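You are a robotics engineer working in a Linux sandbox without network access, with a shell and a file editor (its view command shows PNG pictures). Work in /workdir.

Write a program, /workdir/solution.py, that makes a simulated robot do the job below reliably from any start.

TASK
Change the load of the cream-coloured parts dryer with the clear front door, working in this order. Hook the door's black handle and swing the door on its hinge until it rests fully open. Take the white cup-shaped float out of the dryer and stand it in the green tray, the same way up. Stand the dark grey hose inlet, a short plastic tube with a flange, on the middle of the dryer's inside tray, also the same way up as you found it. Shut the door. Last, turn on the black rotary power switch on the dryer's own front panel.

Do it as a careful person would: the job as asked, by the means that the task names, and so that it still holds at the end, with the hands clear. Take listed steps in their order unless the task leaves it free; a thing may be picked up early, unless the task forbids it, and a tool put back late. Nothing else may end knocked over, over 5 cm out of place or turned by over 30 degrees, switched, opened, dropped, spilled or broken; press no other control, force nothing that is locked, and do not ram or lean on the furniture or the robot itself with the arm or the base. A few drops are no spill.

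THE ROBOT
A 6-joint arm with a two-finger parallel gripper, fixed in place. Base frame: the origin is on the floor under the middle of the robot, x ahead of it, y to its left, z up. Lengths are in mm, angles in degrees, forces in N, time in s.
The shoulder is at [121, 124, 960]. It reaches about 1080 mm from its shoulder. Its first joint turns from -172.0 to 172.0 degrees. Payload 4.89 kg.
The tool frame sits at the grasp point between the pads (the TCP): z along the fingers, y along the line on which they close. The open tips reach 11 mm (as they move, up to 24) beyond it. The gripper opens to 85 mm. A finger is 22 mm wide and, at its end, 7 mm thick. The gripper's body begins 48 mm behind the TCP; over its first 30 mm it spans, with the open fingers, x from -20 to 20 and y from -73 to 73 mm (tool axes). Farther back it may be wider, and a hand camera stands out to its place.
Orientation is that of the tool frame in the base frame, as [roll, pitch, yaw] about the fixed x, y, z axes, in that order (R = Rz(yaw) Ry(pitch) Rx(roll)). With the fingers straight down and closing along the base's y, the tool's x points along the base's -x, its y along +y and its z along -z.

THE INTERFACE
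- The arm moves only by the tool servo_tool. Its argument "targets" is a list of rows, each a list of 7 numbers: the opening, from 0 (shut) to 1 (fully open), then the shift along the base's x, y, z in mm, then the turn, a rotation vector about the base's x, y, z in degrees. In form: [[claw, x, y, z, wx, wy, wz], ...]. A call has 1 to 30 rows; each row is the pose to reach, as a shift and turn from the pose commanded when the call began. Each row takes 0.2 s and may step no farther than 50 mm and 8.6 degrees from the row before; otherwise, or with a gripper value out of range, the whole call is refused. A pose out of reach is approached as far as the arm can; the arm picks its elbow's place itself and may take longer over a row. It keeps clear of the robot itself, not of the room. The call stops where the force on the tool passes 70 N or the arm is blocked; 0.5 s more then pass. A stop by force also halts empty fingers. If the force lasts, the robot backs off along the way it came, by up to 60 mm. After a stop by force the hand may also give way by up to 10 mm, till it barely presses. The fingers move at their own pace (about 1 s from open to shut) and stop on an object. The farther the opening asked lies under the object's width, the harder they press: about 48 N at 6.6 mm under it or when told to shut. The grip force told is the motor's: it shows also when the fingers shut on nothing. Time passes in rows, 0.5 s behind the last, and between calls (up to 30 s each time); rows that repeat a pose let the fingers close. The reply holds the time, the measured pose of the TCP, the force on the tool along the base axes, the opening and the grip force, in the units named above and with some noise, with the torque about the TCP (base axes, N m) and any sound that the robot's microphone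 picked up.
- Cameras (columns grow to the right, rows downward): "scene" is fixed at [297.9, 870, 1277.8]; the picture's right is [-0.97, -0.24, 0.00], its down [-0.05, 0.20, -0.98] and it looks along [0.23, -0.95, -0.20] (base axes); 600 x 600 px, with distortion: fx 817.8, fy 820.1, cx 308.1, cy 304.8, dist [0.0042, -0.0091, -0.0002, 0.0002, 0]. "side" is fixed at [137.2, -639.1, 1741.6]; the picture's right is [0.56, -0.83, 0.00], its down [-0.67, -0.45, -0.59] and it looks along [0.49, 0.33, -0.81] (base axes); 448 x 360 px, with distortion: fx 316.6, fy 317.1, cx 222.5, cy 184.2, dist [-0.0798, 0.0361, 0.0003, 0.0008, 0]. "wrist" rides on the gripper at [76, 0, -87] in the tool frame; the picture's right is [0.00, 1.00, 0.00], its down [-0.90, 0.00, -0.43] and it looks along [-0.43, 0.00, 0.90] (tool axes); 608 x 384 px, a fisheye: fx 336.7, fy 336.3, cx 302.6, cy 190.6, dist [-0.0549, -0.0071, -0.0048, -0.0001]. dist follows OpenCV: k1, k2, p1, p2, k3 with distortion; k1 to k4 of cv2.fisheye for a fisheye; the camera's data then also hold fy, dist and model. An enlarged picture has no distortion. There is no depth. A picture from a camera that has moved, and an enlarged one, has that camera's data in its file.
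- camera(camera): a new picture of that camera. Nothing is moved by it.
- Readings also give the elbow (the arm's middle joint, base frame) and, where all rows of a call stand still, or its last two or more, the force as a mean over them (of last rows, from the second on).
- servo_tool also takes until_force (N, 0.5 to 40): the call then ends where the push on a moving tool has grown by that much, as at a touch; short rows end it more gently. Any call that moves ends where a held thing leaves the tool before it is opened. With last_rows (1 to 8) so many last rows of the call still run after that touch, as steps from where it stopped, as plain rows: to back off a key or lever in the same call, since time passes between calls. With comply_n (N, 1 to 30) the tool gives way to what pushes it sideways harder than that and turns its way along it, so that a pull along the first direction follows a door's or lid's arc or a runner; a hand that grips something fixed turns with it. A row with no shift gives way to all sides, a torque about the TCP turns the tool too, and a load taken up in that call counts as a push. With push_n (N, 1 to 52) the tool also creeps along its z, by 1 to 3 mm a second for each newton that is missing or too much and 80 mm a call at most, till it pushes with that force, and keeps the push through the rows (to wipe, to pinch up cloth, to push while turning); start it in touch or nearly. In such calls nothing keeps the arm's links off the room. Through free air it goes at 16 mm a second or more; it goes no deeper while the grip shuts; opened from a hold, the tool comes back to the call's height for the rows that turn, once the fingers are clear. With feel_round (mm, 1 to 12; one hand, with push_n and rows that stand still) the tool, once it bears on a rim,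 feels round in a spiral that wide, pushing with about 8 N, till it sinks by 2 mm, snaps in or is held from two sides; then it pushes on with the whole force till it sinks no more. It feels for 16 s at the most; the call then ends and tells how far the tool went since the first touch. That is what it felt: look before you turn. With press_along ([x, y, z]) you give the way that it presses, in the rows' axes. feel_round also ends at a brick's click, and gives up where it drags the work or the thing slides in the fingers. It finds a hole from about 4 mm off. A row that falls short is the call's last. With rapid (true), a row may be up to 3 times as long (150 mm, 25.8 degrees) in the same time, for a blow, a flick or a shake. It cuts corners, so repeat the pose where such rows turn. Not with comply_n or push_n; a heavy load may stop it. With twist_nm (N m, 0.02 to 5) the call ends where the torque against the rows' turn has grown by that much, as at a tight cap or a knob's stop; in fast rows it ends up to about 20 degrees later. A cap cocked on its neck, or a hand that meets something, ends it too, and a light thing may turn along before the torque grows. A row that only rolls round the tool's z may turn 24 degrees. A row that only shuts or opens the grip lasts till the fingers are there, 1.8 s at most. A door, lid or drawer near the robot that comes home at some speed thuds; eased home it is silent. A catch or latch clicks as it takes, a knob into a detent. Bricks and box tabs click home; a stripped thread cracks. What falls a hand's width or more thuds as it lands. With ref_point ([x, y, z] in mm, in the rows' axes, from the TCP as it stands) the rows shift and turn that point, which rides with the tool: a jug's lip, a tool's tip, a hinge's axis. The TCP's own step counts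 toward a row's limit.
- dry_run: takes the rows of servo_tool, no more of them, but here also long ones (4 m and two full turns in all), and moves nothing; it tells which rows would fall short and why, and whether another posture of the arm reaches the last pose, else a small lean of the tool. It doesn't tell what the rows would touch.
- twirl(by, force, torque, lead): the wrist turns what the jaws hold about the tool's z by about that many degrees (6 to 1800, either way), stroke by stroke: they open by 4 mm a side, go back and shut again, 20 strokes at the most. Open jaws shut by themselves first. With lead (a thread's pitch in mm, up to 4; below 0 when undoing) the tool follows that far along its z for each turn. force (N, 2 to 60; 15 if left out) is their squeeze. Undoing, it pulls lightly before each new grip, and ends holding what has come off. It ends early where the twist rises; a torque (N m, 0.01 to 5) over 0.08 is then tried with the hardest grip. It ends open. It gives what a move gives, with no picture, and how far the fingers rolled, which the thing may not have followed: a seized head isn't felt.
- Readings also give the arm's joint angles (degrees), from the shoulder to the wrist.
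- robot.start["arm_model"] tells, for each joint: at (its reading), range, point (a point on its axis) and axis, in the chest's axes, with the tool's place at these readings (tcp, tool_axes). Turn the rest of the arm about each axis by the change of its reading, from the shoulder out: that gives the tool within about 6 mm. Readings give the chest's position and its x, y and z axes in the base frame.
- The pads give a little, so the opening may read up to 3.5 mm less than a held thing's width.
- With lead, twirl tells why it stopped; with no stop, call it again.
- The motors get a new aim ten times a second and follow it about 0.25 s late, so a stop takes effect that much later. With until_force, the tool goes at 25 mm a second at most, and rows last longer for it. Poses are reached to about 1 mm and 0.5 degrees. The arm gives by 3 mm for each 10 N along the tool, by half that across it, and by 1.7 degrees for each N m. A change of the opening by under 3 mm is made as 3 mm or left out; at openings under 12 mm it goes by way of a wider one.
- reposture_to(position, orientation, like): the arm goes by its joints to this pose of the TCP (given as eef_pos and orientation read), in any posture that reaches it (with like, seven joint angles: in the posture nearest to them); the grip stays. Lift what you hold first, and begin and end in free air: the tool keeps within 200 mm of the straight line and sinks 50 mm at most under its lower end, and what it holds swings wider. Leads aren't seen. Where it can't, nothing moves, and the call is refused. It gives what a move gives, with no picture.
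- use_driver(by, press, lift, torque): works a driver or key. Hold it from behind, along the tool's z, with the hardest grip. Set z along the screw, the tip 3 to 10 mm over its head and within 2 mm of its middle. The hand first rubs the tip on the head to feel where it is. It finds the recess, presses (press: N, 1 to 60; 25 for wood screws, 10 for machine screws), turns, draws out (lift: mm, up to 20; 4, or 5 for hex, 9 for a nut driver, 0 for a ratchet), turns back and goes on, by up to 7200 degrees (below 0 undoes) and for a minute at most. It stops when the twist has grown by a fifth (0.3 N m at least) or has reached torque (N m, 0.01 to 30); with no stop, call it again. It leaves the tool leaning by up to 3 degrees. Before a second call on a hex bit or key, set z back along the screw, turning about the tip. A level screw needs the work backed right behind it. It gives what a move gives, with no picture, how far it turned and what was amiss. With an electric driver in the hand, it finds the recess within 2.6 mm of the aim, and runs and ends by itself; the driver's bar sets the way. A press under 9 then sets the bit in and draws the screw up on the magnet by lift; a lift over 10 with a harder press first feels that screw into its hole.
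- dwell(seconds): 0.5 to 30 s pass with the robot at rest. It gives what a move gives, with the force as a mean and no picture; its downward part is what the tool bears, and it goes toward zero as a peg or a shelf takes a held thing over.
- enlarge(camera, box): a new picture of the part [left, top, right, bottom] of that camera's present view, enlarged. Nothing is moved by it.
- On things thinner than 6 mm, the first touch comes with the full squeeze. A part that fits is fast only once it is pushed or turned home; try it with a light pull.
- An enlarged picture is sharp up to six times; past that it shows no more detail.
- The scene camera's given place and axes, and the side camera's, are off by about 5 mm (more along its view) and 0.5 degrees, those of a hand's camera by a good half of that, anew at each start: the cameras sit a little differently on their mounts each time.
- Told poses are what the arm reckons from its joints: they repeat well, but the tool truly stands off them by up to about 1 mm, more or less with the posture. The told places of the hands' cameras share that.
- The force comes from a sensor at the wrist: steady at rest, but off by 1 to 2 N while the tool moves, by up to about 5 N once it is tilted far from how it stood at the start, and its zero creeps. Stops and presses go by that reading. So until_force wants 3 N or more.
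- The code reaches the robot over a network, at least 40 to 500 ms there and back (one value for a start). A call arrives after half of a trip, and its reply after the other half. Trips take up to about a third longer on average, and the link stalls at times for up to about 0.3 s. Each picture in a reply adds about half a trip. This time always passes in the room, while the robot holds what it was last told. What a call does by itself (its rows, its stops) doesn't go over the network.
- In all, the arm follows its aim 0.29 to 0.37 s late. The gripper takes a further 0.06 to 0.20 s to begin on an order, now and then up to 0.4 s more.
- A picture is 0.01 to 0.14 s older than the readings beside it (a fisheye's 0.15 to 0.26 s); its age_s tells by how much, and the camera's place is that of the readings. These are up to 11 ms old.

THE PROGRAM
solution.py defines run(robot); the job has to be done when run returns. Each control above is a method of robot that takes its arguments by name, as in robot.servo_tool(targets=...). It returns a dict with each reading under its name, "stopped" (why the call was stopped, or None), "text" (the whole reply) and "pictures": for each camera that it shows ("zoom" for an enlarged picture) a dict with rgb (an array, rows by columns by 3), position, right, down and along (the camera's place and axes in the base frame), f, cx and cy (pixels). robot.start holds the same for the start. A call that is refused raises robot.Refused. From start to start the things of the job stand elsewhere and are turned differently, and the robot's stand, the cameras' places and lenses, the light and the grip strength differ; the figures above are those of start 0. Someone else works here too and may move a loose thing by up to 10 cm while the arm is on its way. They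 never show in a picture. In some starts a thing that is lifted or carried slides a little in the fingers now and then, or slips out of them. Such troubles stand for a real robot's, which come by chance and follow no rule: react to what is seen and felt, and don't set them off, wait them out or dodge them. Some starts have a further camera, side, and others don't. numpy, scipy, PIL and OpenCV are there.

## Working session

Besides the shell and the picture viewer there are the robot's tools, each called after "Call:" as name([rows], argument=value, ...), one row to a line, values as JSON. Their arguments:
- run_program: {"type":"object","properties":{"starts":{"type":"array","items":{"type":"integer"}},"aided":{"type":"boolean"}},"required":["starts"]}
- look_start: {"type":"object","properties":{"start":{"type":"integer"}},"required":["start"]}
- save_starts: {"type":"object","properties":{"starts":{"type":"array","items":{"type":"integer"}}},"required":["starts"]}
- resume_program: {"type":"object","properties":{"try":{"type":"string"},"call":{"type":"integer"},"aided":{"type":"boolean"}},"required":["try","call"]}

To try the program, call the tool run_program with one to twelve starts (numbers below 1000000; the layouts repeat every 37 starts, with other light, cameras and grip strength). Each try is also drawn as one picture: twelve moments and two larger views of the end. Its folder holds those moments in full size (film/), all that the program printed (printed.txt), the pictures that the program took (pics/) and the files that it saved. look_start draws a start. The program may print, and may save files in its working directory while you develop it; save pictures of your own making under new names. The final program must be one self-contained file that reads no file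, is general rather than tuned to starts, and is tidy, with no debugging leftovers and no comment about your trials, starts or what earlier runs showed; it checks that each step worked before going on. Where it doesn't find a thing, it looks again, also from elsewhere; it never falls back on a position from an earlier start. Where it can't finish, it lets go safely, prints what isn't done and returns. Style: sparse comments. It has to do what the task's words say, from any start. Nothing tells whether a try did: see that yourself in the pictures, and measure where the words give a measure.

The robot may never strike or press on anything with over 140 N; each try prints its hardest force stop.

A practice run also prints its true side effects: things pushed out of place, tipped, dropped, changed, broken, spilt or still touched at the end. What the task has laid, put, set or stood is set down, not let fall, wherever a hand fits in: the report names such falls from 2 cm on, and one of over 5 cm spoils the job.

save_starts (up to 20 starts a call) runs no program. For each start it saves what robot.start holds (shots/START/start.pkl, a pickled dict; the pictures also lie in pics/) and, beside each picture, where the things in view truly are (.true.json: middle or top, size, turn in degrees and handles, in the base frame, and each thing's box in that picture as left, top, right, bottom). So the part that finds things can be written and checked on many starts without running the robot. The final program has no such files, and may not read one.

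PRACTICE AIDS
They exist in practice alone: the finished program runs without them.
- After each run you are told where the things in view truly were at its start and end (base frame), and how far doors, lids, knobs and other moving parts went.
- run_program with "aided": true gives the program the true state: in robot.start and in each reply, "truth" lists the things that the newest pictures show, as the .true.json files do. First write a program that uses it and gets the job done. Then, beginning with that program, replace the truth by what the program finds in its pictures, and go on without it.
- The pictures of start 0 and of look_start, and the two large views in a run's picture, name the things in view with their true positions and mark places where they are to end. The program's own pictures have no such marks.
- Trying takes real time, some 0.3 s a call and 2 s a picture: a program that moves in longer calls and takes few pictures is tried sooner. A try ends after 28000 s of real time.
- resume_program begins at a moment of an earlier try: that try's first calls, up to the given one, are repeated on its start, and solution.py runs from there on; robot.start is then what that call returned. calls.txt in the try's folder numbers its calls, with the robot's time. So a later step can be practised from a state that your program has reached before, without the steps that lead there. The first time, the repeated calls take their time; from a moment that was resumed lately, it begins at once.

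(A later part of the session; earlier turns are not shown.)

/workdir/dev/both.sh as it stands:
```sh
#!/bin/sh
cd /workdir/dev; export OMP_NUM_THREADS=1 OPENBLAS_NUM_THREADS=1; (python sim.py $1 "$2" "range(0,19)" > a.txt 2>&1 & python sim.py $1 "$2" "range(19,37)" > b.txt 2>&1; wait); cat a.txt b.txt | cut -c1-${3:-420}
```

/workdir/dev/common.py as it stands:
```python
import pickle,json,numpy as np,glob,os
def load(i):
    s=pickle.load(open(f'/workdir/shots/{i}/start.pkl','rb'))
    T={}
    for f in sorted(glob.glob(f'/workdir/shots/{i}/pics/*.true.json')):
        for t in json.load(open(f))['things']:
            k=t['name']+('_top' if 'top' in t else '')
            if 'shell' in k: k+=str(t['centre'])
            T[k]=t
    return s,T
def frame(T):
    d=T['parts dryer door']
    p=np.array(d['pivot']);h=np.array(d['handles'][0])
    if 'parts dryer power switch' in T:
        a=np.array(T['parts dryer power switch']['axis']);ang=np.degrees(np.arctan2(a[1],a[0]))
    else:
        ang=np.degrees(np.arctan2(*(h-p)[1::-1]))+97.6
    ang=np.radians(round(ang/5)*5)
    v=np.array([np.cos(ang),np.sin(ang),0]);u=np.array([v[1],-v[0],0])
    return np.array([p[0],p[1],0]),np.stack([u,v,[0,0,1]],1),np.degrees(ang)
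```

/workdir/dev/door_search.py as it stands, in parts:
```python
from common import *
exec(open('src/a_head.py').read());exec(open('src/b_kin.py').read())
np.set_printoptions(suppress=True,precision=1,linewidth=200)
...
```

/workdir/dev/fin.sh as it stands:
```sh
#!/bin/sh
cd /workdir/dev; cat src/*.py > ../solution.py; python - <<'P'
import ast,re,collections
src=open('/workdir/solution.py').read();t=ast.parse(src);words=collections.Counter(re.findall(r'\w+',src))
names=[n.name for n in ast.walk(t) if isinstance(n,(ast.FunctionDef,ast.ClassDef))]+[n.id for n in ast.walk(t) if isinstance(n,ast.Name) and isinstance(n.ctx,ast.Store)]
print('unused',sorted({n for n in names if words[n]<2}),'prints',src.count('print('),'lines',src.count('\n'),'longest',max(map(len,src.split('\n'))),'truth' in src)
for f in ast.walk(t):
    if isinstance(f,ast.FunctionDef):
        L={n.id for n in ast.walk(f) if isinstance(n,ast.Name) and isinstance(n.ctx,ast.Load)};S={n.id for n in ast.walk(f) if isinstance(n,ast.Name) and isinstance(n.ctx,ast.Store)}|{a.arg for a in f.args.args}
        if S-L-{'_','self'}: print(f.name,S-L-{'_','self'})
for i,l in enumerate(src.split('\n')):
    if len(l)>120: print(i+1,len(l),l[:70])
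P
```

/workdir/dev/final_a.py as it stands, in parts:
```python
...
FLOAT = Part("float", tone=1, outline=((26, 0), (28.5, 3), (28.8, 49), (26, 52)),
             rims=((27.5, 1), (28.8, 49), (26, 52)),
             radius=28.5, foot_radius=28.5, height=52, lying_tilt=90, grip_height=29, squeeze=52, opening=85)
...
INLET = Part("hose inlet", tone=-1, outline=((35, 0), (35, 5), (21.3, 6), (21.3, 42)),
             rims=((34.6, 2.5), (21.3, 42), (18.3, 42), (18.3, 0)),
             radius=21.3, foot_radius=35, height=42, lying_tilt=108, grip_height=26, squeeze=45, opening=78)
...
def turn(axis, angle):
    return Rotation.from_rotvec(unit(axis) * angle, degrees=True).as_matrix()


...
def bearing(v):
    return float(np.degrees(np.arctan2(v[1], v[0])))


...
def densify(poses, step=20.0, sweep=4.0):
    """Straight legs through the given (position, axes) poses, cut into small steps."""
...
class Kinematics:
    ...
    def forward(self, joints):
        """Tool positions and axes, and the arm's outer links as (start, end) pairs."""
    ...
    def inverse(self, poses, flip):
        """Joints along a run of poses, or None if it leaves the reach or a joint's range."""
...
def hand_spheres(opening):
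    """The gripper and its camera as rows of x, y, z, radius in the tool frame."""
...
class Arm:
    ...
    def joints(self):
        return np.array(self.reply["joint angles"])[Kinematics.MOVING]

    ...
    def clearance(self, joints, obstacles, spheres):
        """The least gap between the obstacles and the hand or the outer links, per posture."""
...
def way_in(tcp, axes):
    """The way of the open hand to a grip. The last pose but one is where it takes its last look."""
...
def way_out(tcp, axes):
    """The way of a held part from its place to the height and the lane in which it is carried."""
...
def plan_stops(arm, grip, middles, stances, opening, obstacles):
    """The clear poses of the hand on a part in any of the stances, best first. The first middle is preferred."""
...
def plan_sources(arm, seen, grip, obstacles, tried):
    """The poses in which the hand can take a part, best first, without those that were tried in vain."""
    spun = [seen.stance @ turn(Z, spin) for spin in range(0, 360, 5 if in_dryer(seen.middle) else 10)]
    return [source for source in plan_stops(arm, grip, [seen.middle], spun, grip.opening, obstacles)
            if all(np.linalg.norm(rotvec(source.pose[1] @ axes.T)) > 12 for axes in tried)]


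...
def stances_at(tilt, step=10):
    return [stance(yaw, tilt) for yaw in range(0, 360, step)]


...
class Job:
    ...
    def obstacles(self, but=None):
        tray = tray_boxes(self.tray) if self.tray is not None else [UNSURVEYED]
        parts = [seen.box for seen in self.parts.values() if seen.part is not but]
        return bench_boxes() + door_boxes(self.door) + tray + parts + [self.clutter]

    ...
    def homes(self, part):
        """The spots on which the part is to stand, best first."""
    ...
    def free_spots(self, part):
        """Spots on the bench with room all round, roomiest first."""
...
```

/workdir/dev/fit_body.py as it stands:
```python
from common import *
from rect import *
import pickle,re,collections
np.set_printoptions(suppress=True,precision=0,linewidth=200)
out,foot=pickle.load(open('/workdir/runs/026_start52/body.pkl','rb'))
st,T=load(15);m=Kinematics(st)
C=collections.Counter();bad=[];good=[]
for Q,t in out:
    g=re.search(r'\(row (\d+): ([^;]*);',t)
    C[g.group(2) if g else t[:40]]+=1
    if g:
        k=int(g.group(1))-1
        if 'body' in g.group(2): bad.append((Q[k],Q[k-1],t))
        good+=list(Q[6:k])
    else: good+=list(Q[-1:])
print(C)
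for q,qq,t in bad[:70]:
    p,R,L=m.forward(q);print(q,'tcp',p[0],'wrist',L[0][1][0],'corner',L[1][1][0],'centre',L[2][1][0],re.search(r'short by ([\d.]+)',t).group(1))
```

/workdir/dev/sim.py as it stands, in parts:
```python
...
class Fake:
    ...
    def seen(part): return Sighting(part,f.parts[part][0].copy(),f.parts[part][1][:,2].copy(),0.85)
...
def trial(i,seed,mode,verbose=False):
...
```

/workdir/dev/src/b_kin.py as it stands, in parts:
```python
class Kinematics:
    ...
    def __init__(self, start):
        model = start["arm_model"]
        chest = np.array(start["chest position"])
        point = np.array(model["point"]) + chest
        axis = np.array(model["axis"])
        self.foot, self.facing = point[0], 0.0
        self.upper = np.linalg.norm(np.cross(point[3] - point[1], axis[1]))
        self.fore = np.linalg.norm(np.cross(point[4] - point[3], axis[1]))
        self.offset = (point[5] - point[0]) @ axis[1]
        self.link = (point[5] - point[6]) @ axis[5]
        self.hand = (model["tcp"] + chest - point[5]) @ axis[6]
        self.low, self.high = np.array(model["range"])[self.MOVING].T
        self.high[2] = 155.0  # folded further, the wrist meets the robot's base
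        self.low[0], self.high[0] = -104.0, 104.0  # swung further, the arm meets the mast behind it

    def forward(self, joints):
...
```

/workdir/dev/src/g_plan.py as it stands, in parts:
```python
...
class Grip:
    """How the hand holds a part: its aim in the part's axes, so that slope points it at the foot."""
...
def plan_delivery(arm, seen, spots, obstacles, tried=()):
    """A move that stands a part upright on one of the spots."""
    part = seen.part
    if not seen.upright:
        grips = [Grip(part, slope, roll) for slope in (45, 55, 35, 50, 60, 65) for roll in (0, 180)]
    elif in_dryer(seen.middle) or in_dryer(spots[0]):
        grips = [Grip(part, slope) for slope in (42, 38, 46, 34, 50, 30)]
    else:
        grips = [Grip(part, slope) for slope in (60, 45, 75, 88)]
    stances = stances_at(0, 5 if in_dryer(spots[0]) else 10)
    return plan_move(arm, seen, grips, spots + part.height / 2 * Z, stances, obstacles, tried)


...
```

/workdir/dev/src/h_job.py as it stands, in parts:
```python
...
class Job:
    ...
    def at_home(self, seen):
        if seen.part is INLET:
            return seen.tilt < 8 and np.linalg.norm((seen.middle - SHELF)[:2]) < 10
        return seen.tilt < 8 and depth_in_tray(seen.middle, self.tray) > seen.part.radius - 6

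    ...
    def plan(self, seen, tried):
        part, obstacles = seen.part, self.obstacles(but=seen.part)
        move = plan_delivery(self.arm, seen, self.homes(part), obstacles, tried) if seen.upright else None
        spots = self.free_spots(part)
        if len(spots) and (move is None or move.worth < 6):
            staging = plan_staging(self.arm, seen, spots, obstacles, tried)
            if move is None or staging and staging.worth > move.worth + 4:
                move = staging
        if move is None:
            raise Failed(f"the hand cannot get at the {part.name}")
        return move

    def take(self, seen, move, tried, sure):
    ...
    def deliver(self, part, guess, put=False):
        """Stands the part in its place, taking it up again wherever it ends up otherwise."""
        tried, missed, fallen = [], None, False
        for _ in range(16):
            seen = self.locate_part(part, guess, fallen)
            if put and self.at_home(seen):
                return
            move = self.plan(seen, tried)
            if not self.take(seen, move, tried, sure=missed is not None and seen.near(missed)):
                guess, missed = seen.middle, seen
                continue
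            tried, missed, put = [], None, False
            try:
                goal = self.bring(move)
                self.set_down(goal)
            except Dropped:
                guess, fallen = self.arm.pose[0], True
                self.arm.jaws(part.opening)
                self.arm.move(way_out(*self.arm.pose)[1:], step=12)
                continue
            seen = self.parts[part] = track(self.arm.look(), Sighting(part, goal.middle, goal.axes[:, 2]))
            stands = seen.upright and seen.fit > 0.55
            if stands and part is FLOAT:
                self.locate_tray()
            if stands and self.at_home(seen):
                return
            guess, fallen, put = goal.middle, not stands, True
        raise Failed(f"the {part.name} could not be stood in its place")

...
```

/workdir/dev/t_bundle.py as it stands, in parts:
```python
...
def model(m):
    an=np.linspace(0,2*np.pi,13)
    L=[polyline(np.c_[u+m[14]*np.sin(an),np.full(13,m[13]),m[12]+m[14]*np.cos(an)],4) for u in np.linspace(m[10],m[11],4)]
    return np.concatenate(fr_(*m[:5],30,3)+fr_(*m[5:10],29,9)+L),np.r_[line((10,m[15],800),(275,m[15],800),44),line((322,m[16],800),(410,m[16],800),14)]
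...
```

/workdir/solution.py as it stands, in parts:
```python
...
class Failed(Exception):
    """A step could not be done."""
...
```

View /workdir/runs/023_start52/film.png

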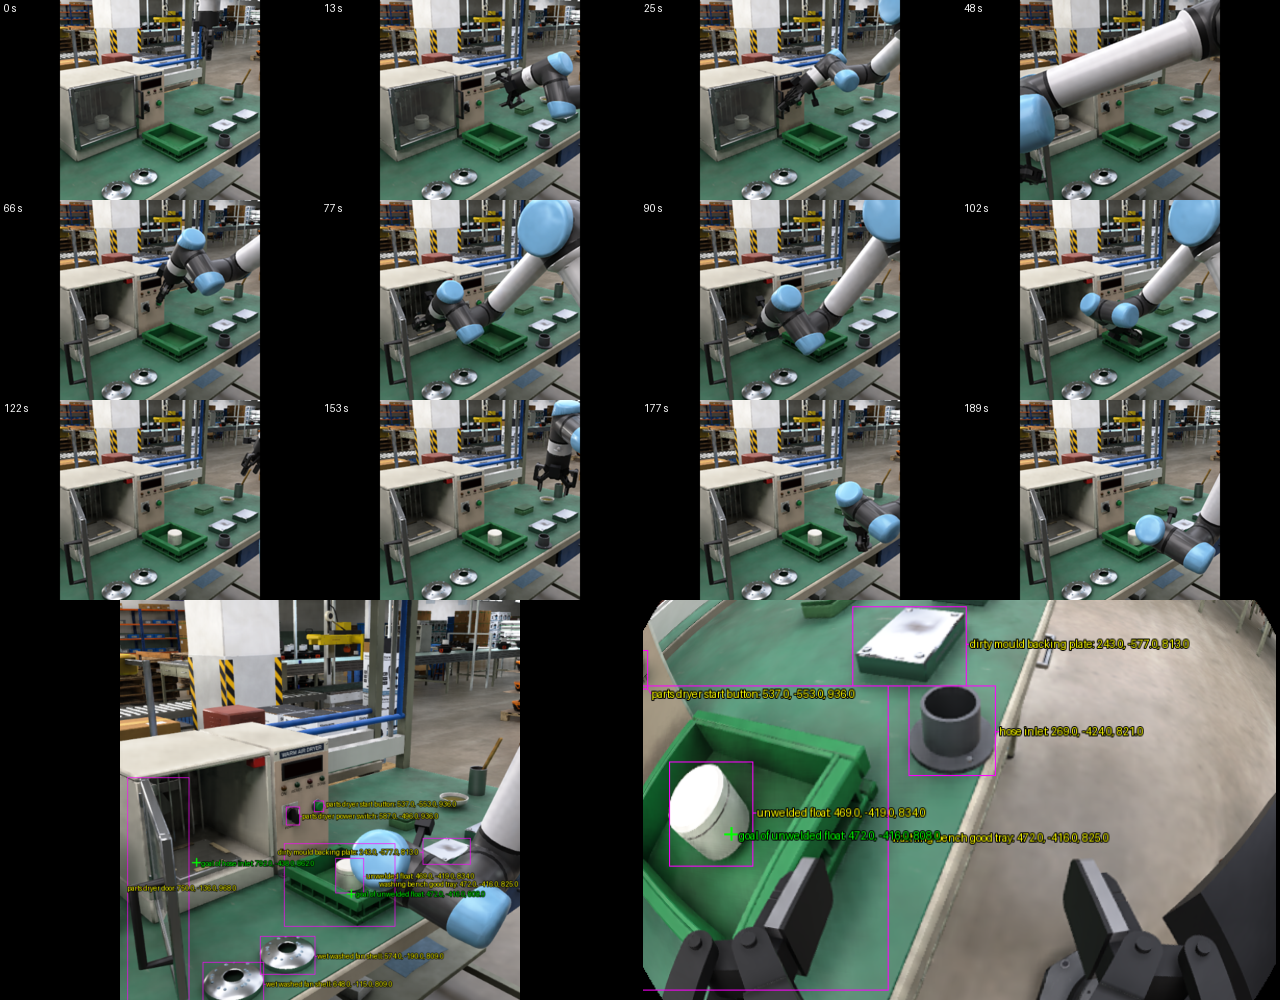

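```bash
cd /workdir/dev; cat >> fit_body.py <<'E'
print('------')
good=np.array(good);B=np.array([b[0] for b in bad])
S=hand_spheres(85)
def feats(Q):
    p,R,L=m.forward(Q);H=p[:,None]+S[:,:3]@R.transpose(0,2,1)
    a,b=L[0];d=b-a;t=np.clip(((H-a[:,None])*d[:,None]).sum(-1)/(d*d).sum(-1)[:,None],0,1)
    fore=(np.linalg.norm(H-a[:,None]-t[...,None]*d[:,None],axis=-1)-S[:,3])[:,S[:,2]>-135].min(1)
    col=(np.hypot(H[...,0]-m.foot[0],H[...,1]-m.foot[1])-S[:,3]).min(1)
    return fore,col
fg,cg=feats(good);fb,cb=feats(B)
print('bad near column',np.sort(cb)[:16]);print('good near column',np.sort(cg)[:30])
k=cb>150
print('bad fore',np.sort(fb[k]));print('bad bend',np.sort(B[k,4]));print('good fore',np.percentile(fg,[0,.1,.5,1,2,5]))
E
python fit_body.py | sed -n '/------/,$p'; python - <<'E'
import re,glob,numpy as np,collections
for f in sorted(glob.glob('/workdir/runs/0[12][0-9]_*/printed.txt')):
    Q=[eval(x) for x in re.findall(r' q (\[[^\]]*\])',open(f).read())]
    if len(Q)>30:
        Q=np.array(Q);i=Q[:,4].argmax()
        if Q[i,4]>128 or Q[:,4].min()<-128: print(f.split('/')[3],i,len(Q),Q[i],Q[:,4].min())
E
```

```text
------
bad near column [ 88.  91.  96.  97.  99. 100. 105. 107. 109. 123. 146. 151. 173. 196. 201. 203.]
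good near column [106. 111. 112. 113. 113. 115. 116. 119. 123. 127. 127. 127. 128. 130. 135. 139. 141. 143. 144. 145. 147. 148. 149. 150. 152. 154. 154. 159. 159. 161.]
bad fore [  2.  22.  41.  42.  44.  44.  50.  53.  53.  55.  55.  55.  55.  56.  56.  57.  57.  59.  60.  60.  61.  61.  61.  62.  62.  63.  63.  64.  64.  64.  64.  65.  65.  67.  67.  67.  68.  68.  82.
 137. 196.]
bad bend [ 77.  95. 140. 143. 147. 147. 148. 148. 148. 148. 149. 149. 149. 149. 149. 150. 150. 151. 151. 151. 151. 152. 152. 152. 152. 153. 153. 153. 153. 153. 154. 154. 154. 155. 155. 155. 155. 157. 158.
 160. 164.]
good fore [ 7. 17. 26. 35. 51. 66.]
017_start0 63 173 [ -55   44   86  144  144 -108] 42
017_start18 12 65 [  4  27  94 126 135  83] 42
017_start4 12 60 [ 52  30  88 120 135  88] 43
017_start9 13 49 [  0  17 107 124 135  91] 40
018_start0 12 92 [  0  30  90 129 135  78] -83
018_start3 67 113 [ -37   28  142  213  137 -142] -81
018_start9 47 91 [ -83   45   76  131  137 -102] -60
019_start1 12 111 [  4  27  95 127 135  83] -82
019_start10 57 118 [-52  13 127 137 138 -86] -74
019_start12 12 93 [ 48  32  84 121 130  82] -88
019_start14 81 85 [  42   17  148  186  148 -115] 43
019_start2 12 104 [  4  27  95 127 135  83] -82
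019_start21 12 108 [ 46  29  93 129 135  79] -82
019_start32 14 162 [ 33   6 124 136 135  81] -42
019_start5 39 98 [-36  15 120 125 137 -76] -89
019_start6 13 94 [  2  39  72 108 135  94] -83
019_start7 14 116 [ 81  11 117 131 135  85] -48
019_start8 38 78 [  13   20  122  160  135 -115] 45
021_start14 33 116 [ -4  20 119 143 138 -96] -88
021_start24 33 102 [ -2  35  86 102 135 -64] -95
021_start31 71 99 [ 64  -4 138 153 132  63] -33
021_start8 39 100 [  14   22  123  164  139 -114] -95
022_start11 12 177 [  7  24  98 123 135  88] -82
022_start13 59 194 [-60  40  96 155 143  65] -76
022_start2 107 226 [-26  16 136 154 150 -91] -82
022_start20 33 227 [-26  27 107 135 138 -92] -83
024_start52 33 127 [-40  28 103 126 138 -83] -76
024_start62 38 102 [ -62   36  112  166  136 -114] -82
024_start65 40 128 [  -7   20  129  169  139 -116] -98
```

```bash
cd /workdir/dev; cp -r src src_v3; python - <<'E'
f='src/b_kin.py';s=open(f).read()
a="        self.low[0], self.high[0] = -104.0, 104.0  # swung further, the arm meets the mast behind it\n"
assert a in s and '-141' not in s
open(f,'w').write(s.replace(a,a+"        self.low[4], self.high[4] = -141.0, 141.0  # bent further, the hand meets the forearm\n"))
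E
nproc; time ./both.sh n "[0]"; time ./both.sh fi "[0]"
```

```text
2
n 19 of 19
n 18 of 18
0/0 foot[ 398. -771.] FAIL calls 111 11s w[17, 22, 20]  ['drop float [ 402. -150.] t0 y0 tray67', 'drop hose  [354. -34.] t0 y0 tray-54'] @load>deliver>plan>plan tcp[ 381. -192.  896.] q[-69.  32. 138. 225.  61. 161.] Stopped: the hand cannot get at the hose inlet. 
fi 18 of 19
26/0 foot[ 448. -722.] FAIL calls 58 5s w[21]  ['drop float [ 386. -112.] t0 y0 tray35'] @unload>deliver>plan>plan tcp[ 331. -262.  909.] q[ -34.   28.  146.  230.  117. -163.] Stopped: the hand cannot get at the float. 
fi 17 of 18
real	2m34.368s
user	4m46.185s
sys	0m0.696s

real	3m11.511s
user	5m49.272s
sys	0m0.555s
```

```bash
cd /workdir/dev; diff -r src src_v3; cmp ../solution.py final_a.py && echo "solution = final_a"; export OMP_NUM_THREADS=1; mv src src_new; cp -r src_v3 src; python sim.py fiv "[0]" "[0,26]" | cut -c1-400; rm -r src; mv src_new src; grep -n "141" src/b_kin.py
```

```text
diff -r src/b_kin.py src_v3/b_kin.py
20d19
<         self.low[4], self.high[4] = -141.0, 141.0  # bent further, the hand meets the forearm
solution = final_a
0/0 foot[ 398. -771.] FAIL calls 111 12s w[17, 22, 20]  ['drop float [ 402. -150.] t0 y0 tray67', 'drop hose  [354. -34.] t0 y0 tray-54'] @load>deliver>plan>plan tcp[ 381. -192.  896.] q[-69.  32. 138. 225.  61. 161.] Stopped: the hand cannot get at the hose inlet. 
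26/0 foot[ 448. -722.] FAIL calls 58 3s w[21]  ['drop float [ 386. -112.] t0 y0 tray35'] @unload>deliver>plan>plan tcp[ 331. -262.  909.] q[ -34.   28.  146.  230.  117. -163.] Stopped: the hand cannot get at the float. 
fiv 0 of 2
20:        self.low[4], self.high[4] = -141.0, 141.0  # bent further, the hand meets the forearm
```

```bash
cd /workdir/dev; python - <<'E'
f='src/g_plan.py';s=open(f).read()
a="        grips = [Grip(part, slope) for slope in (60, 45, 75, 88)]\n"
if a in s: open(f,'w').write(s.replace(a,"        grips = [Grip(part, slope, roll) for roll in (0, 180) for slope in (60, 45, 75, 88)]\n"))
E
diff -r src src_v3; export OMP_NUM_THREADS=1; python sim.py fiv "[0]" "[0,26]" | cut -c1-400
```

```text
diff -r src/b_kin.py src_v3/b_kin.py
20d19
<         self.low[4], self.high[4] = -141.0, 141.0  # bent further, the hand meets the forearm
diff -r src/g_plan.py src_v3/g_plan.py
196c196
<         grips = [Grip(part, slope, roll) for roll in (0, 180) for slope in (60, 45, 75, 88)]
---
>         grips = [Grip(part, slope) for slope in (60, 45, 75, 88)]
0/0 foot[ 398. -771.] FAIL calls 111 14s w[17, 22, 20]  ['drop float [ 402. -150.] t0 y0 tray67', 'drop hose  [354. -34.] t0 y0 tray-54'] @load>deliver>plan>plan tcp[ 381. -192.  896.] q[-69.  32. 138. 225.  61. 161.] Stopped: the hand cannot get at the hose inlet. 
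26/0 foot[ 448. -722.] FAIL calls 58 6s w[21]  ['drop float [ 386. -112.] t0 y0 tray35'] @unload>deliver>plan>plan tcp[ 331. -262.  909.] q[ -34.   28.  146.  230.  117. -163.] Stopped: the hand cannot get at the float. 
fiv 0 of 2
```

```bash
cd /workdir/dev; export OMP_NUM_THREADS=1; cat > why.py <<'E'
from sim import *
for i in (26,0):
    ok,line,f,job=trial(i,0,'fi',True);print(line[:200],job.tray)
    part=FLOAT if 'the float' in line else INLET;seen=job.parts[part];ob=job.obstacles(but=part)
    print('free spots',job.free_spots(part),'homes',len(job.homes(part)))
    for roll in (0,180):
        for slope in (34,42,50,60,75,88):
            g=Grip(part,slope,roll);S=plan_sources(job.arm,seen,g,ob,[])
            spots=job.homes(part) if part is FLOAT else job.free_spots(part)
            G=plan_stops(job.arm,g,spots+part.height/2*Z,stances_at(0),g.release,ob) if len(spots) else []
            print(roll,slope,[(round(s.worth),round(bearing(s.pose[1][:,2])),round(s.joints[5])) for s in S[:4]],len(G))
    g=Grip(part,88)
    for spin in range(0,360,45):
        pose=g.pose(seen.middle,turn(Z,spin));q=job.arm.model.inverse(densify(way_in(*pose)+way_out(*pose)[1:]),1)
        print(spin,None if q is None else (q[-1],[(k,round(v)) for k,v in enumerate(job.arm.clearance(q,[o],hand_spheres(g.opening)).min() for o in ob) if v<5]))
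E
python why.py
```

```text
26/0 foot[ 448. -722.] FAIL calls 56 5s w[21]  ['drop float [ 386. -112.] t0 y0 tray35'] @unload>deliver>plan>plan tcp[ 331. -262.  909.] q[ -34.   28.  146.  230.  117. -163.] Stopped: the hand canno [ 428.5 -141.4  286. ]
free spots [[ 628. -116.  800.]
 [ 656. -192.  800.]
 [ 200.  -76.  800.]
 [ 696.  -72.  800.]] homes 15
0 34 [] 15
0 42 [] 176
0 50 [] 135
0 60 [] 38
0 75 [] 35
0 88 [] 35
180 34 [] 28
180 42 [] 98
180 50 [] 109
180 60 [] 38
180 75 [] 35
180 88 [] 35
0 (array([-51. ,  22.4,  98.3, 121. ,  92. , -96. ]), [(19, -7)])
45 (array([ -51.3,   21.8,   99.6,  123. ,   91.2, -141.3]), [(17, 2), (19, -3)])
90 (array([-51.9,  21.5, 100.2, 123.7,  89.8, 173.1]), [(17, -11)])
135 (array([-52.5,  21.6,  99.8, 122.6,  88.4, 127.5]), [(17, -12)])
180 (array([-52.7,  22.2,  98.6, 120.5,  88. ,  82.3]), [(19, -7)])
225 (array([-52.4,  22.8,  97.3, 118.5,  88.8,  37.6]), [(17, 2), (19, -3)])
270 (array([-51.7,  23.1,  96.7, 117.8,  90.2,  -6.7]), [(17, -11)])
315 (array([-51.2,  23. ,  97.1, 118.8,  91.6, -51.2]), [(17, -12)])
0/0 foot[ 398. -771.] FAIL calls 109 11s w[17, 22, 20]  ['drop float [ 402. -150.] t0 y0 tray67', 'drop hose  [354. -34.] t0 y0 tray-54'] @load>deliver>plan>plan tcp[ 381. -192.  896.] q[-69.  32. 138 [ 382.5 -153.4  186. ]
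free spots [[ 600. -116.  800.]
 [ 184.  -92.  800.]
 [ 572. -192.  800.]
 [ 668.  -72.  800.]] homes 1
0 34 [] 24
0 42 [] 33
0 50 [] 36
0 60 [] 38
0 75 [] 36
0 88 [] 36
180 34 [] 27
180 42 [] 30
180 50 [] 34
180 60 [] 45
180 75 [] 35
180 88 [] 36
0 (array([-51.7,  32.1,  83.2, 115.5,  92. , -96.7]), [(4, -23), (8, -14), (17, -10), (23, -4)])
45 (array([ -52. ,   31.5,   84.6,  117.6,   91.2, -142. ]), [(4, -26), (8, -17), (9, -15), (17, -7)])
90 (array([-52.6,  31.2,  85.2, 118.3,  89.7, 172.4]), [(4, -45), (8, -8)])
135 (array([-53.1,  31.3,  84.7, 117.2,  88.4, 127. ]), [(4, -26), (8, -7), (9, -13), (17, -1)])
180 (array([-53.2,  31.9,  83.3, 115. ,  88. ,  81.8]), [(4, -23), (8, -10), (17, -10), (23, -4)])
225 (array([-52.9,  32.6,  81.9, 112.9,  88.8,  37.1]), [(4, -13), (8, -17), (9, -9), (17, -7)])
270 (array([-52.4,  32.9,  81.3, 112.2,  90.3,  -7.4]), [(4, -19), (8, -14)])
315 (array([-51.9,  32.7,  81.8, 113.3,  91.6, -51.9]), [(4, -13), (8, -19), (9, -15), (17, 0)])
```

```bash
cd /workdir/dev; cp src_v3/g_plan.py src/g_plan.py; python - <<'E'
f='src/h_job.py';s=open(f).read()
a='''        if move is None:
            raise Failed(f"the hand cannot get at the {part.name}")
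        return move
'''
assert a in s
s=s.replace(a,"        return move\n")
a='''            move = self.plan(seen, tried)
'''
assert s.count(a)==1
s=s.replace(a,a+'''            if move is None and self.at_home(seen):
                return print(f"The {part.name} fell into its place, and the fingers do not fit round it there.")
            if move is None:
                raise Failed(f"the hand cannot get at the {part.name}")
''')
open(f,'w').write(s)
E
diff -r src src_v3; export OMP_NUM_THREADS=1; python sim.py fiv "[0]" "[26]" | cut -c1-400; ./both.sh t "[0]"; ./both.sh ip "[1]"; ./fin.sh; cp ../solution.py final_b.py
```

```text
diff -r src/b_kin.py src_v3/b_kin.py
20d19
<         self.low[4], self.high[4] = -141.0, 141.0  # bent further, the hand meets the forearm
diff -r src/h_job.py src_v3/h_job.py
256a257,258
>         if move is None:
>             raise Failed(f"the hand cannot get at the {part.name}")
316,319d317
<             if move is None and self.at_home(seen):
<                 return print(f"The {part.name} fell into its place, and the fingers do not fit round it there.")
<             if move is None:
<                 raise Failed(f"the hand cannot get at the {part.name}")
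26/0 foot[ 448. -722.] FAIL calls 162 11s w[21, None, 20, 21, 17]  ['drop float [ 386. -112.] t0 y0 tray35', 'drop hose  [ 447. -172.] t0 y0 tray54'] The float fell into its place, and the fingers do not fit round it there.
fiv 0 of 1
t 19 of 19
t 18 of 18
2/1 foot[ 401. -718.] FAIL calls 86 5s w[21, 20, None]  ['ang -45 inlet [ 476. -138.] tray [ 280. -160.  244.]', 'drop hose  [331. -25.] t0 y0 tray-55'] @load>deliver tcp[ 359. -183.  896.] q[-68.  31. 145. 232.  62. 162.] Stopped: the hand cannot get at the hose inlet. 
ip 18 of 19
28/1 foot[-119. -768.] FAIL calls 92 5s w[7] nolook [[809, -204, 960], [809, -204, 960], [900, -165, 1080], [809, -204, 960], [700, 80, 1080], [809, -204, 960], [809, -204, 960], [900, -165, 1080], [809, -204, 960], [700, 80, 1080]] ['ang 45 inlet [ 809. -204.] tray [ 651. -155.  -84.]'] @load>deliver>locate_part>locate_part tcp[   0. -260. 1080.] q[ 10.  -9. 116. 128.  76. 148.] Stopped: the hose inlet was not found
ip 17 of 18
unused [] prints 2 lines 1592 longest 120 False
```

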